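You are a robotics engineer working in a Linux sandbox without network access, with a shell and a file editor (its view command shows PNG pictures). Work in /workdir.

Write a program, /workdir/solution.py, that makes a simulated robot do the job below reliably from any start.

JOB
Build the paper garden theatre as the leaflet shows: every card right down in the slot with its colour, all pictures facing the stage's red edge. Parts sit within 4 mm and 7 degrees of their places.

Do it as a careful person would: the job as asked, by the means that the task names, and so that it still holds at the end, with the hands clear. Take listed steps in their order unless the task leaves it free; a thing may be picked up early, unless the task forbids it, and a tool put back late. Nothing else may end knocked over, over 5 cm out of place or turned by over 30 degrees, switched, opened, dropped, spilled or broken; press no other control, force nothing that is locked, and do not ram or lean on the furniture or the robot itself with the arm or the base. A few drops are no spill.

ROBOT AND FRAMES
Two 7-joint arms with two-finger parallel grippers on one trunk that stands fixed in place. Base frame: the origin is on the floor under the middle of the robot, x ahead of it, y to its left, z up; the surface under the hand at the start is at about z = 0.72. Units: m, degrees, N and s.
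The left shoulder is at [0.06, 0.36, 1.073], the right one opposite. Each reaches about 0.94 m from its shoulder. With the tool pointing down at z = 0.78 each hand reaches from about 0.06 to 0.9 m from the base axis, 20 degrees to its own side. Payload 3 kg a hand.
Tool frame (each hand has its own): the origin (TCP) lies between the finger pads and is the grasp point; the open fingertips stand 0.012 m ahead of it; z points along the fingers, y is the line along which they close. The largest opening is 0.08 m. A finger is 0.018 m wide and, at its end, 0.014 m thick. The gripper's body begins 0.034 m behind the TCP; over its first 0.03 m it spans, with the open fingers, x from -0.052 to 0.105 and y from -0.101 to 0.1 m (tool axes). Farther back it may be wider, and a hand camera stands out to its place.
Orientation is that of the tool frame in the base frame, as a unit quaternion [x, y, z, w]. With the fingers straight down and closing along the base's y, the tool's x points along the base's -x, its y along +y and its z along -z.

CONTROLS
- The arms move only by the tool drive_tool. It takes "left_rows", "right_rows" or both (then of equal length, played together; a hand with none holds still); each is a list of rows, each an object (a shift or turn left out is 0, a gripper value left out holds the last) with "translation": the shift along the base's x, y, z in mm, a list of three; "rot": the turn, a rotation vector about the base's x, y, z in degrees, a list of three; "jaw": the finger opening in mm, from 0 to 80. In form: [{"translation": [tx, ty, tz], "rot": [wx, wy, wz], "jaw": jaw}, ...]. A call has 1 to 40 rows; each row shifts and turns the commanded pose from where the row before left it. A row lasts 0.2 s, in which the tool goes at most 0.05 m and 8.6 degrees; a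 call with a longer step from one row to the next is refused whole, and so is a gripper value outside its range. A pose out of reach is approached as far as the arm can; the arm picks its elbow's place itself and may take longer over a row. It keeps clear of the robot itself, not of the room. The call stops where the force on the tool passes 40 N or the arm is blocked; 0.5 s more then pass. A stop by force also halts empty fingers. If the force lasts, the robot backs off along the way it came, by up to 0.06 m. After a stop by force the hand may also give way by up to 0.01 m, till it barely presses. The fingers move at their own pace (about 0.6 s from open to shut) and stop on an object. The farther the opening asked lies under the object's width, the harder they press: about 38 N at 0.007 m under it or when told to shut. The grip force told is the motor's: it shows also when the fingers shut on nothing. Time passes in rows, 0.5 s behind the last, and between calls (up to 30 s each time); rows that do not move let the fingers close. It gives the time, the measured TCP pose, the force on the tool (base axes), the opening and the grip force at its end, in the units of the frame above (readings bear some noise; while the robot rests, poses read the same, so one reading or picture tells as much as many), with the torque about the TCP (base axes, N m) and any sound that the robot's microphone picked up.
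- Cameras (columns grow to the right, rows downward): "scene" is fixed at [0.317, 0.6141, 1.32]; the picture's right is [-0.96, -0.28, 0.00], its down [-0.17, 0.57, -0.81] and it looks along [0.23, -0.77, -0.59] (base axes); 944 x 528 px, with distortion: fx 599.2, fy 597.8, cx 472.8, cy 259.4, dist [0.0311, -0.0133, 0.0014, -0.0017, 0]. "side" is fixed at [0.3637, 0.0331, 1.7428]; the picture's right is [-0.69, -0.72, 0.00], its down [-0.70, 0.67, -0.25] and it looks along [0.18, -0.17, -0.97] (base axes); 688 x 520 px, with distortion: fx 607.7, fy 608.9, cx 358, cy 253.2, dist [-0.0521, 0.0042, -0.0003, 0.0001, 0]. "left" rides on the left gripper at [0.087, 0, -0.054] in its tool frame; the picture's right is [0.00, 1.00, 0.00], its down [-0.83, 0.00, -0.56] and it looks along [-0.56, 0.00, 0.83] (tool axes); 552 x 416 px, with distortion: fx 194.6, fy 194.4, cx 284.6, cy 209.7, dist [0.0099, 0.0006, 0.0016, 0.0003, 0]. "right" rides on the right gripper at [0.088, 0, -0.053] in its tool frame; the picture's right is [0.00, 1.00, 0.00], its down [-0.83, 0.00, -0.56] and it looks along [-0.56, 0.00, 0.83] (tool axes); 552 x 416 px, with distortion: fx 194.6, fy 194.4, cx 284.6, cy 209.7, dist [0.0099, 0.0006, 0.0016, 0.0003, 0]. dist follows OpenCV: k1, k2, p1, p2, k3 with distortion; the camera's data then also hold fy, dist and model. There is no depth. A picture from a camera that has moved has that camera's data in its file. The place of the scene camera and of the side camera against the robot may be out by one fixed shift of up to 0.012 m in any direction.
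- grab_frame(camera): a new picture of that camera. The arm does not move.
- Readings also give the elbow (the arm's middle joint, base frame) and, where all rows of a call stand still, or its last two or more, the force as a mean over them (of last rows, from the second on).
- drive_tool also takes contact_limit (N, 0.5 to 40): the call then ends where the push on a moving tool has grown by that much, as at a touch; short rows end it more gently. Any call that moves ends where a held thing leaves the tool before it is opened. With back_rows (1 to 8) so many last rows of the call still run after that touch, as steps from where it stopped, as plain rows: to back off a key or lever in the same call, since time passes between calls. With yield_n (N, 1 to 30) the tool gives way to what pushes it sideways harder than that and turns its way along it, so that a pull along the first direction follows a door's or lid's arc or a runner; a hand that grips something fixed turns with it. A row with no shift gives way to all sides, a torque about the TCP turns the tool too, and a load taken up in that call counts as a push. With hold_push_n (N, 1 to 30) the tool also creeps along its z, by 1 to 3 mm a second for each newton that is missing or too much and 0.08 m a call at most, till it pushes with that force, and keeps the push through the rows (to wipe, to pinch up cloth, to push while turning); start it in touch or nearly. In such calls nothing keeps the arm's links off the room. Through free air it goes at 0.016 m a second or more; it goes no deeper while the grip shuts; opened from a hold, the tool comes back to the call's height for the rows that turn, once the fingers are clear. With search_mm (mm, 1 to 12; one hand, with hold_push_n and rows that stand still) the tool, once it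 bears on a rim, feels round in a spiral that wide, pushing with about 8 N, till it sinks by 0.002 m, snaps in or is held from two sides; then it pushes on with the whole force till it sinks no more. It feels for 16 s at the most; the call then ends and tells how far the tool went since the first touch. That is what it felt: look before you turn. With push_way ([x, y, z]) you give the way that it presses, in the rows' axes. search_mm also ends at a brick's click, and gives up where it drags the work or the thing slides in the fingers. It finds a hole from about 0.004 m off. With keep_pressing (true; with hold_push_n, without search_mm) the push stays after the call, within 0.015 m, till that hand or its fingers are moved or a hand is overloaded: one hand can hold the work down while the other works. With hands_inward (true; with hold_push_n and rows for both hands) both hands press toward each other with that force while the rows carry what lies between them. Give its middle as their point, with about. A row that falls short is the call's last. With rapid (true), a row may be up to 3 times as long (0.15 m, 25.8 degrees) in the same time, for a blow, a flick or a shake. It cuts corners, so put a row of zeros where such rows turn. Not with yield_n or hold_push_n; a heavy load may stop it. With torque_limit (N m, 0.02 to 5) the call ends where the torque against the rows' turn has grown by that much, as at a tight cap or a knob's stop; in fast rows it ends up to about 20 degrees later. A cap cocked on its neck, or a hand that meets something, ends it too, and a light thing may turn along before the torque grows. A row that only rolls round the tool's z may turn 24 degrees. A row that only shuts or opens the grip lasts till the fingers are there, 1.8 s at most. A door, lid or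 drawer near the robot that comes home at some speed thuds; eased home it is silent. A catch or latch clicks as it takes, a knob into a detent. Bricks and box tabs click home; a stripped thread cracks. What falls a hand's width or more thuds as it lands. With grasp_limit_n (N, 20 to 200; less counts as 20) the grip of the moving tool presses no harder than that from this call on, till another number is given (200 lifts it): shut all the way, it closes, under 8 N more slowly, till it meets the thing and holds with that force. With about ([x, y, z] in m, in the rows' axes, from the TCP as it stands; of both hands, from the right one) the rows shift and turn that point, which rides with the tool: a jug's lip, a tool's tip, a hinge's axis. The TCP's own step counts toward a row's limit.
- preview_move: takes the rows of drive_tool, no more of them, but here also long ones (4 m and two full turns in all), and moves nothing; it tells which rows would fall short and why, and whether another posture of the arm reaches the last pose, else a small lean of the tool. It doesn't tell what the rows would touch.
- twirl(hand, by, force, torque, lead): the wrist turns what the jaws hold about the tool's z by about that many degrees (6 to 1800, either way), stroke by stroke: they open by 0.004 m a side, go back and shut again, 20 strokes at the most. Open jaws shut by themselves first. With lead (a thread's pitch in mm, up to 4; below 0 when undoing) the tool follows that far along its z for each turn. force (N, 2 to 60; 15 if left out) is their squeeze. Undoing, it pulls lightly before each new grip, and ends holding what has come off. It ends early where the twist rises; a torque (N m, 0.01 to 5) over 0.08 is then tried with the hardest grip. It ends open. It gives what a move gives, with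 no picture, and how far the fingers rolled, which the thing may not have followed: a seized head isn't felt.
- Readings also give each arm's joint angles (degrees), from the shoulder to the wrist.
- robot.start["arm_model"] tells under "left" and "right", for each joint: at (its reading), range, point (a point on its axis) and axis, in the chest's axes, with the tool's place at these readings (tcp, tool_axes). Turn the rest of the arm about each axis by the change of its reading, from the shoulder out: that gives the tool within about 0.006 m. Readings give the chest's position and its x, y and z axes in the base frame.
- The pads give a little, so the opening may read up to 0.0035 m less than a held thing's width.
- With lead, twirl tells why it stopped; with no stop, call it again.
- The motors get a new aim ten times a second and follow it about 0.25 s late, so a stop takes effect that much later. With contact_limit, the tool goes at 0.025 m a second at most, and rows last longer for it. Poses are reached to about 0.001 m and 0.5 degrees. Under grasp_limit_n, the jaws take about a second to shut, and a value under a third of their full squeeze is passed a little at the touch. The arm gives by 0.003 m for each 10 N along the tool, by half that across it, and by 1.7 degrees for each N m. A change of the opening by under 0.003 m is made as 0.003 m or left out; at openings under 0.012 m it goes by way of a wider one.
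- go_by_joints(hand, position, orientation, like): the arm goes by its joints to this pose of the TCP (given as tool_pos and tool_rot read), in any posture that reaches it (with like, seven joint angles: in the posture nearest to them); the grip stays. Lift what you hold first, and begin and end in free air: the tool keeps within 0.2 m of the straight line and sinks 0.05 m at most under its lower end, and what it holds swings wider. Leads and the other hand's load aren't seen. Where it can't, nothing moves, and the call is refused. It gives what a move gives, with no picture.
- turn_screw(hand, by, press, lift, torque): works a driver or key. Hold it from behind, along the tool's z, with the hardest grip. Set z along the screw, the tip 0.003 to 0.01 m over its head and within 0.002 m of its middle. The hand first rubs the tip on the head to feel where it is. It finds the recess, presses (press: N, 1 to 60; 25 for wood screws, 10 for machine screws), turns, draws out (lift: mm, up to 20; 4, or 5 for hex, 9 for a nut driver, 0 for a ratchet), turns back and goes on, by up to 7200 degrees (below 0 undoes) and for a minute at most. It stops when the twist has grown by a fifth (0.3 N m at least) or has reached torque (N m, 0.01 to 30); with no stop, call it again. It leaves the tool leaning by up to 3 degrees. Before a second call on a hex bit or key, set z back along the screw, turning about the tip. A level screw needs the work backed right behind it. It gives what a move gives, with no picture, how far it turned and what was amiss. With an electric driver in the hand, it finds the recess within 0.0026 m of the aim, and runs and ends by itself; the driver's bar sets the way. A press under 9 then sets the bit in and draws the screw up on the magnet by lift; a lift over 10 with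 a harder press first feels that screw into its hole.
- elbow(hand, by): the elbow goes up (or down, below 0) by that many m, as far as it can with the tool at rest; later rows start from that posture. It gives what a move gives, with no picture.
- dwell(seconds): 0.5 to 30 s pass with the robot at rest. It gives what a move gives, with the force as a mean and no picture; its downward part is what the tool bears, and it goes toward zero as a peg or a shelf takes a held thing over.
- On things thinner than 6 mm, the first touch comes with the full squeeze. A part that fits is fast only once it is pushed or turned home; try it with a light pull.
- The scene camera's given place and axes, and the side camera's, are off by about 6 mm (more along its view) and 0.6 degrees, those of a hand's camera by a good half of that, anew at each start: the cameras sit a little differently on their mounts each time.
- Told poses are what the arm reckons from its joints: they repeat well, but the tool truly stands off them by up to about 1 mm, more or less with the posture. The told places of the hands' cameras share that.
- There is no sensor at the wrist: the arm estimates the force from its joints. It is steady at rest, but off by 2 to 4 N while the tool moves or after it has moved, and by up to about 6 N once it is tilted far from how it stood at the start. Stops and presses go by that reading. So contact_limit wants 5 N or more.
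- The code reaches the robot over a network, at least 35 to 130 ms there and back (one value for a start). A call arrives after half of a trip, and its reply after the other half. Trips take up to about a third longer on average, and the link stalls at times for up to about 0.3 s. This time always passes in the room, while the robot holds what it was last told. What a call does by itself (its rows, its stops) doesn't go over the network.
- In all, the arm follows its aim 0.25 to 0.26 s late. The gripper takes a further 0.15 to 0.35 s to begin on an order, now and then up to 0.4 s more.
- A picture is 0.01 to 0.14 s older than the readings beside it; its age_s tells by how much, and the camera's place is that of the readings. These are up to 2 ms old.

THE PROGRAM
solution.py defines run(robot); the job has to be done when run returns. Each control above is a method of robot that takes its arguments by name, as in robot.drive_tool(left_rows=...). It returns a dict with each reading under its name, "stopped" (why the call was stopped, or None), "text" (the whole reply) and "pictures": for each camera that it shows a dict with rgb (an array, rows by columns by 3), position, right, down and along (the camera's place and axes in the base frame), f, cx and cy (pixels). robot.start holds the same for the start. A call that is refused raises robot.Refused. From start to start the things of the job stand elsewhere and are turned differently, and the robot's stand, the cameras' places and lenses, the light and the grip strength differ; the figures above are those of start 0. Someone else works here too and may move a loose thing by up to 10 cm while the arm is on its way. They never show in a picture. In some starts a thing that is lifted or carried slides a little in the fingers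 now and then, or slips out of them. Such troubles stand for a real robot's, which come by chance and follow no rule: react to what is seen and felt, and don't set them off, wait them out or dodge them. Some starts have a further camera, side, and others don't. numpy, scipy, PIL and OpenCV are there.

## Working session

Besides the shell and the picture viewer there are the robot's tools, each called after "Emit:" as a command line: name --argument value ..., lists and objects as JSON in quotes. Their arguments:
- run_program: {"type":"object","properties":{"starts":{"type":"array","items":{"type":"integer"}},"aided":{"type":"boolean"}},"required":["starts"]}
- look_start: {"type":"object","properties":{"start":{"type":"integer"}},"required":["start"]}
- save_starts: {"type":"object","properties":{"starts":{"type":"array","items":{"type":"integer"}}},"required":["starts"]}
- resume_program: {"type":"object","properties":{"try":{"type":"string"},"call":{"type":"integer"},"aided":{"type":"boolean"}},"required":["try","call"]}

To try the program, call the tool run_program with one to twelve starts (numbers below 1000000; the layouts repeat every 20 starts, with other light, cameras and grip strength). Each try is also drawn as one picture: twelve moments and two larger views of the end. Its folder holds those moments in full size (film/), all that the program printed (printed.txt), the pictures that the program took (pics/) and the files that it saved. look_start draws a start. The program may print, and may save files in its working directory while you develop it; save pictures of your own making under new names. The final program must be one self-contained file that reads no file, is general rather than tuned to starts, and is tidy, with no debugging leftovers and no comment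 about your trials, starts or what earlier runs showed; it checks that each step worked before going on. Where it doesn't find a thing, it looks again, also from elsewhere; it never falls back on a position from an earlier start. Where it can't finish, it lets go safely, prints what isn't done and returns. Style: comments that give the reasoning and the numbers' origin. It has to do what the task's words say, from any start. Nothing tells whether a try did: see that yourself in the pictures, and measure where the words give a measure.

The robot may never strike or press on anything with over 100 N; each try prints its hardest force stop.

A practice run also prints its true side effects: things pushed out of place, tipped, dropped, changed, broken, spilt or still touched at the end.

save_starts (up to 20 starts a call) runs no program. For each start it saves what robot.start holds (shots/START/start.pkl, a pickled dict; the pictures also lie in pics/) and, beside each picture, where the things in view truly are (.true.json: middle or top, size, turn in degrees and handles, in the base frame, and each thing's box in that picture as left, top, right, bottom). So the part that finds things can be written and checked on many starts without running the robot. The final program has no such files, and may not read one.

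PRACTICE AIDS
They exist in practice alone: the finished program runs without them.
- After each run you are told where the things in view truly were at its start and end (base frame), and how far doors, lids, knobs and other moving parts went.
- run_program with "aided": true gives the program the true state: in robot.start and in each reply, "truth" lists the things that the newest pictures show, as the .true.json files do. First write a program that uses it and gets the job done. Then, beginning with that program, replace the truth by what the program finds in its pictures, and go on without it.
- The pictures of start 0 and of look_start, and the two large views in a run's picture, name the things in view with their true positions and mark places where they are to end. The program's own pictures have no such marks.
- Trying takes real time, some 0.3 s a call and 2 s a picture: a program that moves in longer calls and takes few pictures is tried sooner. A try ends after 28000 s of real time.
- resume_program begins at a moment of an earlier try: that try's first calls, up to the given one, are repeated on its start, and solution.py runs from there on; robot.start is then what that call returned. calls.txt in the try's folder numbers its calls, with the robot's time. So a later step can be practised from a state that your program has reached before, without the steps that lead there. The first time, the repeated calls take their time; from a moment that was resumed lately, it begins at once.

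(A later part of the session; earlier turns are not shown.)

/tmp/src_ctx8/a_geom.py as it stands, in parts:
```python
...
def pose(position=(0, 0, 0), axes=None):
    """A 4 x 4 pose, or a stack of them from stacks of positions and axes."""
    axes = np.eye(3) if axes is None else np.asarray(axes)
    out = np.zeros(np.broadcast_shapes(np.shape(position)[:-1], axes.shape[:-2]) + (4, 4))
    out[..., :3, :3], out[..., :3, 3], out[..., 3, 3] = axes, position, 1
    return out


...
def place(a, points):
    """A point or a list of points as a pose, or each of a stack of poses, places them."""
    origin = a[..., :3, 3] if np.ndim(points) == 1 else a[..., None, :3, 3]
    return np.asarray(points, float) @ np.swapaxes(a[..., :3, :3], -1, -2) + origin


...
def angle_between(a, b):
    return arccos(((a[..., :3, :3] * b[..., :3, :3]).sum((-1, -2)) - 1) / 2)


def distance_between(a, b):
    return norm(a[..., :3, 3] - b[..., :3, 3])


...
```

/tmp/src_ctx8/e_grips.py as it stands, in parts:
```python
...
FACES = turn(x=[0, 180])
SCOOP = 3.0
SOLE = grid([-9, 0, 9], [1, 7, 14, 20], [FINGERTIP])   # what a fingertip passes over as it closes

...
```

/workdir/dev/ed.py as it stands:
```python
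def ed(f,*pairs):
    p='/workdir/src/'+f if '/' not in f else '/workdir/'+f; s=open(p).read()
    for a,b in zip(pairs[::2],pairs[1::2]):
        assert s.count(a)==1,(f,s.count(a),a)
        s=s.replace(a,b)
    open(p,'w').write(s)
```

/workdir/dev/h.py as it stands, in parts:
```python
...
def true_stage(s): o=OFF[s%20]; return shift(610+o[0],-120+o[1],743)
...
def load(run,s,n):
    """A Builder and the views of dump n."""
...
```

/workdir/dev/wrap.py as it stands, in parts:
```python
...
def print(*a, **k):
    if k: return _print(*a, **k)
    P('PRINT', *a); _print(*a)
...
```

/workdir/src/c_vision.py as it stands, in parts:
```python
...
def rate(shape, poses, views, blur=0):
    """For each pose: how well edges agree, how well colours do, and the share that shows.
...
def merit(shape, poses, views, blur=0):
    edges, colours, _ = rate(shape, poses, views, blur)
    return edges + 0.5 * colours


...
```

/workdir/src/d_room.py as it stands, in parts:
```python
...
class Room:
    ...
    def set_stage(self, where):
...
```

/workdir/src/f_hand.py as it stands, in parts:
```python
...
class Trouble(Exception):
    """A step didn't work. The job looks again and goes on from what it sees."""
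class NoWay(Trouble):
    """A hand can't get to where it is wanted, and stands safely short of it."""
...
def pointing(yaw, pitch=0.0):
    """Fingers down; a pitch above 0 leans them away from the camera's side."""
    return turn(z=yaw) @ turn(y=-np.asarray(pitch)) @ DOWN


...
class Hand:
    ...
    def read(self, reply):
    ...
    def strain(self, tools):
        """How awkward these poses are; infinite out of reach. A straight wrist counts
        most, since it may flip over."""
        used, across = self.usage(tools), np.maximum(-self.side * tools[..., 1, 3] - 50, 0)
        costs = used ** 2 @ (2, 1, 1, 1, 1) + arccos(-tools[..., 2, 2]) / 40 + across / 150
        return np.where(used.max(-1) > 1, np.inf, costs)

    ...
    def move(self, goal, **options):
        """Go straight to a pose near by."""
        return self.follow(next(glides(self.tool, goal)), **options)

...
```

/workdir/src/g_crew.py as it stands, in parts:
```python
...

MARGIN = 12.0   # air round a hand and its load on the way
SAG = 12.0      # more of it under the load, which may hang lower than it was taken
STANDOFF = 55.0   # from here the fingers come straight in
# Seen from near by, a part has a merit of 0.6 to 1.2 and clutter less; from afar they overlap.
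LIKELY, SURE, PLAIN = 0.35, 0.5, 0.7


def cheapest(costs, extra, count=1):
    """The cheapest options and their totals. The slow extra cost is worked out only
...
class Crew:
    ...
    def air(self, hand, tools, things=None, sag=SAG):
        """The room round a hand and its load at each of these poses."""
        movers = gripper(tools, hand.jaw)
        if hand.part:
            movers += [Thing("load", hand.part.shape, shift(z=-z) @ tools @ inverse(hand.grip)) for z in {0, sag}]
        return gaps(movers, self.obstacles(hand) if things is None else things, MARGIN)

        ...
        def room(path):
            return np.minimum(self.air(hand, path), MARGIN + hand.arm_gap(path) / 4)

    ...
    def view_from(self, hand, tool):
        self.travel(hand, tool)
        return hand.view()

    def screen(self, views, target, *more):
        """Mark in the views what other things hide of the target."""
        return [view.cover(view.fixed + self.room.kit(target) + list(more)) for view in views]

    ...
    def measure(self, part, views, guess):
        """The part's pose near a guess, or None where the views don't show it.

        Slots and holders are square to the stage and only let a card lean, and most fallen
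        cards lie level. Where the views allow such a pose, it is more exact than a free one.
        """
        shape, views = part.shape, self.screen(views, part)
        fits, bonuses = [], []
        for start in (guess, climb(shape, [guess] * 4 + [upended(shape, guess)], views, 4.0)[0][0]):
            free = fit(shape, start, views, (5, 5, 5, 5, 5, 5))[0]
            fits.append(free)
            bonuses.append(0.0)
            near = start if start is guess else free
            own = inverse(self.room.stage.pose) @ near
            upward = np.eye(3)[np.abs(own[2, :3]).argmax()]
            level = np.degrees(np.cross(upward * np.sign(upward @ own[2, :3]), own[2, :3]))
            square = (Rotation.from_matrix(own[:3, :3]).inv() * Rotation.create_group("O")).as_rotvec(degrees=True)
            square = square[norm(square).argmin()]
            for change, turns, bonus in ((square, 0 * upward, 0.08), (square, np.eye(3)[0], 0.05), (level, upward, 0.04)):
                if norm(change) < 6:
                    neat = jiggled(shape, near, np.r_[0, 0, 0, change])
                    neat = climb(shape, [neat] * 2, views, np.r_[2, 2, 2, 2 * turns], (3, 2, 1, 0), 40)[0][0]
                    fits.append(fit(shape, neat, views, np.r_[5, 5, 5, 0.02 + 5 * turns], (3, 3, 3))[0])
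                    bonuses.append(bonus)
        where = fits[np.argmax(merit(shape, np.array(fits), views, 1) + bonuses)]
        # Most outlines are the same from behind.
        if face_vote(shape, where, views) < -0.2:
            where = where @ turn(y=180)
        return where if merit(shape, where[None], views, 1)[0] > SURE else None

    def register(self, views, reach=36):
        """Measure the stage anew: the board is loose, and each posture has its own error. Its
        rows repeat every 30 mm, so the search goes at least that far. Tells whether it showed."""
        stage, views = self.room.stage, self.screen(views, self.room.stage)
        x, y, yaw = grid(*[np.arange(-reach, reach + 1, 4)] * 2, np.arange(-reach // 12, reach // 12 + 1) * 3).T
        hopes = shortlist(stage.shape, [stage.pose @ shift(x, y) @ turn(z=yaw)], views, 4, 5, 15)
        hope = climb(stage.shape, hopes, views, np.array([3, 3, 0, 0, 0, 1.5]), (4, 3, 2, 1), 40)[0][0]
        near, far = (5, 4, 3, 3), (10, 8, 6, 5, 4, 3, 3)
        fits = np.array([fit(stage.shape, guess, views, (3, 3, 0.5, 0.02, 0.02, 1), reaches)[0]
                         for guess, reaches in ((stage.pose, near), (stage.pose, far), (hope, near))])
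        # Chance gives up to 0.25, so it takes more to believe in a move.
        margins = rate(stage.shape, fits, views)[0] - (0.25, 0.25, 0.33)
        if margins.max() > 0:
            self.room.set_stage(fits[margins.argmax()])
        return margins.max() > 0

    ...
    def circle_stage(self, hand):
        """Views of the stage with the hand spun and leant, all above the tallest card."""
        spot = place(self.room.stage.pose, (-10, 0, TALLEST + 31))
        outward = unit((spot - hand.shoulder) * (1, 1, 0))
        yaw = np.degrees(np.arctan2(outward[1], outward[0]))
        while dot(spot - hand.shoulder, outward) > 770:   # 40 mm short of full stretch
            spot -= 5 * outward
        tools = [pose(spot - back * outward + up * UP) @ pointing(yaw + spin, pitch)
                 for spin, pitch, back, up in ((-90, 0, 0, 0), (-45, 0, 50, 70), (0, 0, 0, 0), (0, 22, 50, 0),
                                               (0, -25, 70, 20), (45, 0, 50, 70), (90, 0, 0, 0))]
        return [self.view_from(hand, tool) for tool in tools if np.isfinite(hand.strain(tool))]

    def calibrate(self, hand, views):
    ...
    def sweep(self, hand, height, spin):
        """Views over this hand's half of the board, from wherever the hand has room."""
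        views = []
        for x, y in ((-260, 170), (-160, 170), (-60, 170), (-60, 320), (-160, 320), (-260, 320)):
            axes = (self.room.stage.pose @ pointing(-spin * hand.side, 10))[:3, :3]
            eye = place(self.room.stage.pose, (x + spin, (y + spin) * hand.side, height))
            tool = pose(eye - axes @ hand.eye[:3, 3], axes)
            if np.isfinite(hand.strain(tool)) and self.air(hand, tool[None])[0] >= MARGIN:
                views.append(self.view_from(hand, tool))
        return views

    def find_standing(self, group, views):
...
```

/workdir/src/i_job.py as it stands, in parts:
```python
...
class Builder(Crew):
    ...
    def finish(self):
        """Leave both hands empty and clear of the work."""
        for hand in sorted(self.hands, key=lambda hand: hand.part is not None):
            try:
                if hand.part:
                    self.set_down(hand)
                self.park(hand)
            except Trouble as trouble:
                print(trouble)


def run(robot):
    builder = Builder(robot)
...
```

```bash
cd /workdir && cat dev/dig.py; cat dev/h.py; cat dev/ed.py
```

```text
import re,sys,glob
run=int(sys.argv[1])
for d in ([f'/workdir/runs/{run:03d}_start{s}' for s in sys.argv[2:]] or sorted(glob.glob(f'/workdir/runs/{run:03d}_*'))):
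    print('==',d[-10:]); cur=[]; bad=False
    for l in open(d+'/log.txt'):
        m=re.match(r'\[(\d+) \d+s \d+r\]\s+(.*)',l)
        if not m: print(l.rstrip()[:150]); continue
        c,t=m[1],m[2]
        if t.startswith('route'):
            hs=re.findall(r'(left|right)\(.*?w(\d+) (k\d\d)?',t); cur.append('R'+'>'.join(h[0]+w+k for h,w,k in hs))
        elif t.startswith('measure'):
            q=re.match(r'measure (\d+) .*?(NONE|\]) e.*err \[(.*?)\].*tilt (\d+)',t)
            if q:
                e=max(abs(float(x)) for x in q[3].split())
                if q[2]=='NONE' or e>2.5: cur.append(f"m{q[1]}{'N' if q[2]=='NONE' else ''}:{e:.0f}")
                elif q[4]!='0' and not any(x==f't{q[4]}' for x in cur): cur.append(f't{q[4]}')
        elif t.startswith(('TROUBLE','PRINT')):
            t=re.sub(r'TROUBLE |PRINT |the | from where.*|; looking again| on their way.*','',t); cur.append(f'@{c}<{t}>'); bad=True
        elif t.startswith('INJECT'): cur.append('INJ')
        elif t.startswith('UNWIND'): cur.append(f'@{c}UNW'+t.split()[2][0]); bad=True
        elif t.startswith('took'): cur.append('took')
        elif t.startswith('sink'): cur.append('s'+t.split()[1].split('.')[0])
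        elif t.startswith('STOP') and 'changed by' not in t: cur.append(f'@{c}STOP:'+('block' if 'blocked' in t else 'slip' if 'left the' in t else 'force' if 'passed' in t else t[30:70])); bad=True
        elif t.startswith('register') and 'False' in t: cur.append('noreg')
        elif t.startswith(('HOME','GIVEUP','CLEAR','PARKED')):
            if bad or len(cur)>5: print(' ',t,':',re.sub(r'<[a-z ]+ slipped out of \w+ hand>','<slip>',' '.join(cur))[:420])
            cur=[]; bad=False
        elif t.startswith('END'): print(' ',t,' '.join(cur)[:200])
import sys,pickle,time,os,glob
for f in sorted(glob.glob('/workdir/src/[a-z]_*.py')): exec(compile(open(f).read(),f,'exec'))
np.set_printoptions(precision=2,suppress=True,linewidth=200)
def save(name,rgb): cv2.imwrite(f'/workdir/v/{name}.png',np.clip(rgb,0,255).astype(np.uint8)[...,::-1])
def L(run,s,n): return pickle.load(open(f'/workdir/runs/{run:03d}_start{s}/{n}.pkl','rb'))
OFF={0:(0,0),1:(150,100),13:(150,100),2:(100,-100),3:(150,-50),4:(50,50),10:(50,50),5:(50,0),19:(50,0),6:(50,-50),7:(-50,0),8:(-50,-50),16:(-50,-50),9:(50,-100),11:(0,100),12:(0,100),14:(-50,100),15:(0,-100),17:(0,50),18:(150,50)}
def true_stage(s): o=OFF[s%20]; return shift(610+o[0],-120+o[1],743)
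HOME={'bird':(-70,-208),'tree':(5,-140),'butterfly':(-70,-276),'lupin':(-145,-344),'tulip':(-145,-208),'daisy':(-145,-276),'watering can':(-70,-344),'toadstool':(-70,-140),'rose':(-145,-140),'gate':(5,-208),'backdrop':(82,200),'green arch':(-92,200),'yellow arch':(24,200),'purple arch':(-150,200),'pink arch':(-34,200),'right comb':(-30,315),'left comb':(-30,360),'sign':(75,-290)}
def home(n,S): return S@shift(*HOME[n],-17)@(turn(z=90) if 'comb' in n else np.eye(4))@UPRIGHT
def V(run,s,n,h,M=None,things=()):
    p=L(run,s,n); hp=p[h+'_hand']; T=pose(1000*np.array(hp[0]),Rotation.from_quat(hp[1]).as_matrix())
    v=View(p,T); v.jaw=hp[2]*1000
    if M is not None: v.pose=v.anchor@M[0]; v.white=M[1]
    return v.cover(gripper(T,v.jaw)[:-1]+list(things))
_VI=View.__init__
def _vi(s,picture,tool):
    _VI(s,picture,tool); s.picture=picture
View.__init__=_vi
def _rgb(s):
    p=s.picture; f,cx,cy=p['f'],p['cx'],p['cy']
    maps=cv2.initUndistortRectifyMap(np.array([[f,0,cx],[0,p.get('fy',f),cy],[0,0,1]]),np.array(p['dist'],float),None,np.array([[2*f,0,2*cx],[0,2*f,2*cy],[0,0,1]]),s.size.tolist(),cv2.CV_32FC1)
    return cv2.remap(np.ascontiguousarray(p['rgb']),*maps,cv2.INTER_CUBIC)
View.rgb=property(_rgb)
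def overlay(v,things,col=(0,255,255),gain=1.0,im=None):
    if im is None: im=np.clip(v.rgb*gain,0,255).astype(np.uint8)
    for t in things:
        for r in t.shape.rings:
            c=place(inverse(v.pose)@t.pose,np.c_[r,np.full(len(r),t.shape.faces[1])])
            if c[:,2].min()>10: cv2.polylines(im,[np.int32(8*(c[:,:2]/c[:,2:]*v.f+v.centre))],True,col,1,cv2.LINE_AA,shift=3)
    return im

import glob as _g
def load(run,s,n):
    """A Builder and the views of dump n."""
    d=f'/workdir/runs/{run:03d}_start{s}/'; D=pickle.load(open(_g.glob(d+f'm{n:03d}_*.pkl')[0],'rb'))
    class R: start=pickle.load(open('/workdir/shots/0/start.pkl','rb'))
    B=Builder(R); B.room.set_stage(D['stage'])
    for p in B.room.parts: p.pose=D['parts'][p.name]
    for half,w in D['holders']: B.room.fittings.append(Thing('holder',(Block(-half,half,0,HOLDER,-8,8) if np.ndim(half)==0 else Block(half[0],half[2],half[1],half[3],-8,8)),where=w))
    for p in B.room.parts: p.holder=Slot(*D['homes'][p.name]) if D.get('homes',{}).get(p.name) else Slot(inverse(D['stage'])@home(p.name,D['stage']),HOLDER)
    views=[]
    for q,w in zip(D['views'],D['poses']):
        v=View(dict(q['cam'],rgb=cv2.imread(d+f"p{q['n']:03d}.png")[...,::-1]),q['tool']); v.pose=w; v.white=q['white']; v.fixed=gripper(q['tool'],q['jaw'])[:-1]+gripper(*q['other']); v.n=q['n']; views.append(v)
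    part=next((p for p in B.room.parts if p.name==D.get('part')),None)
    return B,views,part,D
def crops(views,things,centre,half=200,gain=1.3):
    out=[]
    for v in views:
        c=place(inverse(v.pose),centre); px=np.int32(np.clip(c[:2]/c[2]*v.f+v.centre,half,v.size-half))
        out.append(overlay(v,things,gain=gain)[px[1]-half:px[1]+half,px[0]-half:px[0]+half])
    return np.hstack(out)
def ed(f,*pairs):
    p='/workdir/src/'+f if '/' not in f else '/workdir/'+f; s=open(p).read()
    for a,b in zip(pairs[::2],pairs[1::2]):
        assert s.count(a)==1,(f,s.count(a),a)
        s=s.replace(a,b)
    open(p,'w').write(s)
```

```bash
cd /workdir && cat > dev/t35.py <<'E'
import re,glob,numpy as np
rows=[]
for f in sorted(glob.glob('/workdir/runs/02[2-8]_*/log.txt')):
    for l in open(f):
        m=re.search(r'measure (\d+) ([a-z ]+) (\[.*?\]|NONE) e(-?[\d.]+) c(-?[\d.]+) v([\d.]+).*?err \[(.*?)\].*tilt (\d+)',l)
        if m and m[3]!='NONE':
            err=max(abs(float(x)) for x in m[7].split())
            rows.append((f[14:26],int(m[1]),m[2],float(m[4]),float(m[5]),float(m[6]),err,int(m[8]),m[3]))
print(len(rows))
e=np.array([r[3] for r in rows]); print(np.percentile(e,[0,0.5,1,2,5,25,50]))
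for r in sorted(rows,key=lambda r:r[3])[:32]: print(r)
E
python3 dev/t35.py
```

```text
1635
[0.21   0.2817 0.3434 0.38   0.44   0.59   0.66  ]
('028_start201', 30, 'backdrop', 0.21, 0.63, 1.0, 14.1, 90, '[ -11.5   92.4   14.8   -3.1    9.3 -168.3]')
('024_start131', 79, 'daisy', 0.23, 0.67, 0.62, 77.7, 0, '[ 2.   5.1 12.7 -9.8 13.   1. ]')
('024_start125', 178, 'toadstool', 0.26, 0.58, 0.71, 16.0, 122, '[ 7.4  1.4  3.  -6.6 10.8 12.5]')
('024_start131', 121, 'toadstool', 0.26, 0.43, 0.91, 2.4, 0, '[16.3 -4.1 -3.1  0.9  2.9 27.7]')
('024_start120', 117, 'purple arch', 0.27, 0.53, 0.68, 30.9, 112, '[ -6.8  -3.7   8.3  -1.  -13.9 -12.6]')
('024_start120', 118, 'purple arch', 0.27, 0.52, 0.63, 30.9, 112, '[-1.5  0.4 -0.1 -0.1  0.  -1. ]')
('024_start125', 243, 'gate', 0.27, 0.55, 0.91, 50.9, 0, '[-0.6 -0.7  0.  -1.9 -3.1 -2.6]')
('028_start201', 117, 'yellow arch', 0.27, 0.57, 0.96, 34.3, 83, '[  6.8 110.7   0.4  -1.2  15.4 178.1]')
('028_start201', 115, 'yellow arch', 0.28, 0.53, 0.99, 38.7, 83, '[ 16.  120.2  23.2   9.2 -17.7 169.2]')
('028_start201', 32, 'backdrop', 0.29, 0.63, 0.98, 10.8, 90, '[ -2.2  14.7  29.5 -22.5   6.8  -4.3]')
('024_start129', 108, 'green arch', 0.3, 0.56, 0.93, 2.2, 3, '[ 0.4 -0.2  1.5 -0.   1.1  0.1]')
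('028_start201', 120, 'yellow arch', 0.31, 0.64, 0.99, 23.7, 83, '[  11.5  109.9   22.5    4.1   19.3 -178.5]')
('026_start167', 97, 'gate', 0.32, 0.51, 0.74, 177.5, 12, '[ -1.4  18.8  12.6  15.5 -18.8   6.5]')
('024_start125', 263, 'green arch', 0.34, 0.47, 0.87, 0.2, 10, '[ 2.8 -4.7 -1.1  0.5 -0.3  0.7]')
('024_start131', 119, 'toadstool', 0.34, 0.53, 0.93, 1.7, 0, '[ 7.7 -0.7  2.1 -3.2  1.  11.5]')
('026_start163', 189, 'yellow arch', 0.34, 0.36, 0.92, 1.5, 58, '[  2.  112.7   0.2  -0.9  -2.1 178. ]')
('026_start164', 100, 'backdrop', 0.34, 0.44, 0.78, 1.1, 0, '[ -4.2 114.2   9.8   2.1  -7.9 176.6]')
('024_start125', 264, 'green arch', 0.35, 0.46, 0.77, 3.0, 10, '[ 5.6 16.2 -5.3  1.3  0.5  0.1]')
('026_start163', 211, 'pink arch', 0.35, 0.32, 0.87, 3.1, 0, '[ 0.4  1.5  2.9 -1.4  0.5  0.6]')
('026_start169', 72, 'backdrop', 0.35, 0.5, 0.77, 2.5, 0, '[ 0.   0.6  2.4 -1.4  0.4  0.1]')
('025_start146', 96, 'yellow arch', 0.36, 0.68, 0.91, 1.1, 28, '[-0.5  0.4  1.2 -1.  -0.5 -0.2]')
('025_start154', 68, 'daisy', 0.36, 0.44, 0.65, 1.0, 39, '[-0.9 -1.1  0.4  0.2  0.3 -0.2]')
('024_start120', 97, 'green arch', 0.37, 0.41, 0.73, 1.0, 0, '[-1.  -0.9  1.7 -0.5  0.4 -0.4]')
('024_start125', 242, 'gate', 0.37, 0.5, 0.89, 0.6, 0, '[ 0.4 -0.2  0.2 -0.4 -0.3  0.4]')
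('024_start129', 50, 'daisy', 0.37, 0.49, 0.88, 1.4, 0, '[ 0.4 -0.9  0.5 -0.   0.  -0. ]')
('024_start131', 59, 'lupin', 0.37, 0.65, 1.0, 132.6, 0, '[ 1.1 -0.1  3.3 -8.4 19.9 -0.4]')
('024_start131', 210, 'green arch', 0.37, 0.27, 0.75, 1.2, 0, '[ 0.1 -0.  -0.   0.9 -0.3 -0.2]')
('026_start160', 121, 'pink arch', 0.37, 0.47, 0.86, 0.7, 0, '[ 0.3 -0.4  1.6 -0.7 -0.2  0.3]')
('026_start163', 111, 'backdrop', 0.37, 0.56, 0.88, 9.1, 32, '[-2.6  2.  -0.7  0.6  0.1 -1.6]')
('026_start163', 188, 'yellow arch', 0.37, 0.35, 0.92, 1.3, 58, '[-0.4  0.3 -0.2 -0.  -0.3  0.2]')
('026_start167', 118, 'backdrop', 0.37, 0.6, 0.95, 1.0, 28, '[ 2.5 -1.5 -0.4  0.3 -0.3  2.1]')
('024_start120', 79, 'backdrop', 0.38, 0.55, 0.77, 1.7, 0, '[-1.3  4.   1.6 -1.6 -0.  -0.7]')
```

```bash
cd /workdir && cp -r src /tmp/src_ctx9 && grep -l Traceback runs/0{18,19,2[0-8]}_*/log.txt 2>/dev/null; awk 'length>110{print FILENAME":"FNR": "length}' src/*.py | tr '\n' ' '; echo; awk 'length>100' src/*.py | wc -l; which pyflakes flake8 pycodestyle; python3 -m pyflakes --version; grep -c "" runs/025_start146/calls.txt; tail -3 runs/025_start146/calls.txt | cut -c1-200; tail -2 runs/025_start146/log.txt
```

```text
runs/018_start101/log.txt
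src/b_kit.py:262: 112 src/c_vision.py:67: 114 src/c_vision.py:144: 111 src/d_room.py:21: 111 src/d_room.py:73: 115 src/d_room.py:138: 121 src/d_room.py:160: 115 src/d_room.py:169: 112 src/d_room.py:173: 113 src/d_room.py:179: 115 src/e_grips.py:46: 117 src/e_grips.py:49: 119 src/e_grips.py:57: 112 src/e_grips.py:83: 116 src/e_grips.py:102: 111 src/e_grips.py:104: 119 src/e_grips.py:106: 118 src/f_hand.py:49: 114 src/f_hand.py:91: 111 src/f_hand.py:134: 112 src/g_crew.py:59: 114 src/g_crew.py:92: 115 src/g_crew.py:93: 125 src/g_crew.py:113: 113 src/g_crew.py:115: 112 src/g_crew.py:130: 116 src/g_crew.py:231: 116 src/g_crew.py:257: 115 src/g_crew.py:259: 122 src/g_crew.py:275: 112 src/g_crew.py:300: 117 src/g_crew.py:441: 111 src/h_route.py:91: 117 src/h_route.py:98: 117 src/i_job.py:29: 119 src/i_job.py:31: 112 src/i_job.py:48: 113 src/i_job.py:87: 116 src/i_job.py:95: 113 src/i_job.py:139: 125 src/i_job.py:196: 121 src/i_job.py:235: 124 src/i_job.py:261: 121 src/i_job.py:368: 121 
131
867
865 1480.3 s drive_tool
866 1482.9 s drive_tool
867 1484.2 s elbow
[867 1484s 1862r] PRINT The theatre is built.
[867 1484s 1862r] END 612 MB 304 cpuwhich: no pyflakes in (/usr/local/sbin:/usr/local/bin:/usr/sbin:/usr/bin:/sbin:/bin)
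which: no flake8 in (/usr/local/sbin:/usr/local/bin:/usr/sbin:/usr/bin:/sbin:/bin)
which: no pycodestyle in (/usr/local/sbin:/usr/local/bin:/usr/sbin:/usr/bin:/sbin:/bin)
python3.13: No module named pyflakes
```

```bash
cd /workdir && cat > src/0_head.py <<'E'
"""Builds the paper garden theatre with two arms and the cameras on their hands.

1. Survey. The stage is searched for from high up, each hand's camera is calibrated on it,
   and every card is found by matching its known outline and colours to the pictures.
2. Build, in the leaflet's order: ten figures, five wide cards, two combs and the sign.
   Each part is measured from near by, gripped by its faces, handed over if the other arm
   reaches its slot better, lowered by feel, let go and measured again in its slot.
3. Recover. A step that fails raises Trouble. The board is then measured anew, a card that
   has slipped or been moved is searched for and picked up as it lies, and the work goes on.

Lengths are in mm, angles in degrees and forces in N; poses are 4 x 4 matrices in the robot's
base frame unless they are said to be in another one.
"""
E
cat > /tmp/e1.py <<'E'
exec(open('/workdir/dev/ed.py').read())
ed('g_crew.py',
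'''MARGIN = 12.0   # air round a hand and its load on the way
SAG = 12.0      # more of it under the load, which may hang lower than it was taken
STANDOFF = 55.0   # from here the fingers come straight in
''','''MARGIN = 12.0     # air round a hand and its load on the way
SAG = 12.0        # more of it under the load, which may hang lower than it was taken
STANDOFF = 55.0   # from here the fingers come straight in
''',
'''LIKELY, SURE, PLAIN = 0.35, 0.5, 0.7
''','''LIKELY, SURE, PLAIN = 0.35, 0.5, 0.7
# Edges agree by chance up to 0.25, so it takes more than that to believe in a move.
STAYED, MOVED = 0.25, 0.33
''',
'''        where = fits[np.argmax(merit(shape, np.array(fits), views, 1) + bonuses)]
''','''        where = fits[np.argmax(merit(shape, np.array(fits), views, 1) + bonuses)]
        # Colour alone proves little: a big card covers much the same patch in many poses.
        stayed = distance_between(where, guess) < 3 and angle_between(where, guess) < 4
        if rate(shape, where[None], views)[0][0] < (STAYED if stayed else MOVED):
            return None
''',
'''        # Chance gives up to 0.25, so it takes more to believe in a move.
        margins = rate(stage.shape, fits, views)[0] - (0.25, 0.25, 0.33)
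''','''        margins = rate(stage.shape, fits, views)[0] - (STAYED, STAYED, MOVED)
''',
'''    def screen(self, views, target, *more):
''','''    def views_from(self, hand, tools):
        """Views from those of these poses that the hand has the reach and the room for."""
        views = []
        for tool in tools:
            if np.isfinite(hand.strain(tool)) and self.air(hand, tool[None])[0] >= MARGIN:
                with contextlib.suppress(NoWay):
                    views.append(self.view_from(hand, tool))
        return views

    def screen(self, views, target, *more):
''',
'''        return [self.view_from(hand, tool) for tool in tools if np.isfinite(hand.strain(tool))]
''','''        views = self.views_from(hand, tools)
        if len(views) < 3:
            raise NoWay(f"the {hand.name} hand can't see the stage from enough sides")
        return views
''',
'''        """Views over this hand's half of the board, from wherever the hand has room."""
        views = []
        for x, y in ((-260, 170), (-160, 170), (-60, 170), (-60, 320), (-160, 320), (-260, 320)):
            axes = (self.room.stage.pose @ pointing(-spin * hand.side, 10))[:3, :3]
            eye = place(self.room.stage.pose, (x + spin, (y + spin) * hand.side, height))
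            tool = pose(eye - axes @ hand.eye[:3, 3], axes)
            if np.isfinite(hand.strain(tool)) and self.air(hand, tool[None])[0] >= MARGIN:
                views.append(self.view_from(hand, tool))
        return views
''','''        """Views over this hand's half of the board."""
        spots = (-260, 170), (-160, 170), (-60, 170), (-60, 320), (-160, 320), (-260, 320)
        eyes = place(self.room.stage.pose, [(x + spin, (y + spin) * hand.side, height) for x, y in spots])
        axes = (self.room.stage.pose @ pointing(-spin * hand.side, 10))[:3, :3]
        return self.views_from(hand, pose(eyes - axes @ hand.eye[:3, 3], axes))
''')
ed('e_grips.py','''SCOOP = 3.0
''','''SCOOP = 3.0   # the extra cost of a scoop: it is less sure than a grip that the card stays in
''')
ed('i_job.py','''        print(trouble)
    builder.finish()
''','''        print(trouble)
    finally:
        builder.finish()
''')
E
python3 /tmp/e1.py
cat > dev/t36.py <<'E'
exec(open('/workdir/dev/h.py').read())
class R: start=pickle.load(open('/workdir/shots/0/start.pkl','rb'))
for s in range(20):
    B=Builder(R); B.room.set_stage(true_stage(s)); out=[]
    for hand in B.hands:
        hand.other.tool=hand.other.rest
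        def vf(h,tool): out.append(round(float(B.air(h,tool[None])[0]),1)); return 1
        B.view_from=vf
        n=len(B.circle_stage(hand)); out.append(f'|{n}|')
    print(s,*out)
E
python3 dev/t36.py; grep -h "calib" runs/025_*/log.txt | awk '{print $6,$7}' | tr '\n' ' '
```

```text
0 12.0 12.0 12.0 12.0 12.0 12.0 12.0 |7| 12.0 12.0 12.0 12.0 12.0 12.0 12.0 |7|
1 12.0 12.0 12.0 12.0 12.0 12.0 12.0 |7| 12.0 12.0 12.0 12.0 12.0 12.0 12.0 |7|
2 12.0 12.0 12.0 12.0 12.0 12.0 12.0 |7| 12.0 12.0 12.0 12.0 12.0 12.0 12.0 |7|
3 12.0 12.0 12.0 12.0 12.0 12.0 12.0 |7| 12.0 12.0 12.0 12.0 12.0 12.0 12.0 |7|
4 12.0 12.0 12.0 12.0 12.0 12.0 12.0 |7| 12.0 12.0 12.0 12.0 12.0 12.0 12.0 |7|
5 12.0 12.0 12.0 12.0 12.0 12.0 12.0 |7| 12.0 12.0 12.0 12.0 12.0 12.0 12.0 |7|
6 12.0 12.0 12.0 12.0 12.0 12.0 12.0 |7| 12.0 12.0 12.0 12.0 12.0 12.0 12.0 |7|
7 12.0 12.0 12.0 12.0 12.0 12.0 12.0 |7| 12.0 12.0 12.0 12.0 12.0 12.0 12.0 |7|
8 12.0 12.0 12.0 12.0 12.0 12.0 12.0 |7| 12.0 12.0 12.0 12.0 12.0 12.0 12.0 |7|
9 12.0 12.0 12.0 12.0 12.0 12.0 12.0 |7| 12.0 12.0 12.0 12.0 12.0 12.0 12.0 |7|
10 12.0 12.0 12.0 12.0 12.0 12.0 12.0 |7| 12.0 12.0 12.0 12.0 12.0 12.0 12.0 |7|
11 12.0 12.0 12.0 12.0 12.0 12.0 12.0 |7| 12.0 12.0 12.0 12.0 12.0 12.0 12.0 |7|
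12 12.0 12.0 12.0 12.0 12.0 12.0 12.0 |7| 12.0 12.0 12.0 12.0 12.0 12.0 12.0 |7|
13 12.0 12.0 12.0 12.0 12.0 12.0 12.0 |7| 12.0 12.0 12.0 12.0 12.0 12.0 12.0 |7|
14 12.0 12.0 12.0 12.0 12.0 12.0 12.0 |7| 12.0 12.0 12.0 12.0 12.0 12.0 12.0 |7|
15 12.0 12.0 12.0 12.0 12.0 12.0 12.0 |7| 12.0 12.0 12.0 12.0 12.0 12.0 12.0 |7|
16 12.0 12.0 12.0 12.0 12.0 12.0 12.0 |7| 12.0 12.0 12.0 12.0 12.0 12.0 12.0 |7|
17 12.0 12.0 12.0 12.0 12.0 12.0 12.0 |7| 12.0 12.0 12.0 12.0 12.0 12.0 12.0 |7|
18 12.0 12.0 12.0 12.0 12.0 12.0 12.0 |7| 12.0 12.0 12.0 12.0 12.0 12.0 12.0 |7|
19 12.0 12.0 12.0 12.0 12.0 12.0 12.0 |7| 12.0 12.0 12.0 12.0 12.0 12.0 12.0 |7|
right 7 left 7 left 7 right 7 right 7 left 7 left 7 right 7 right 7 left 7 left 7 right 7 right 7 left 7 left 7 right 7 right 7 left 7 left 7 right 7 right 7 left 7 left 7 right 7 
```

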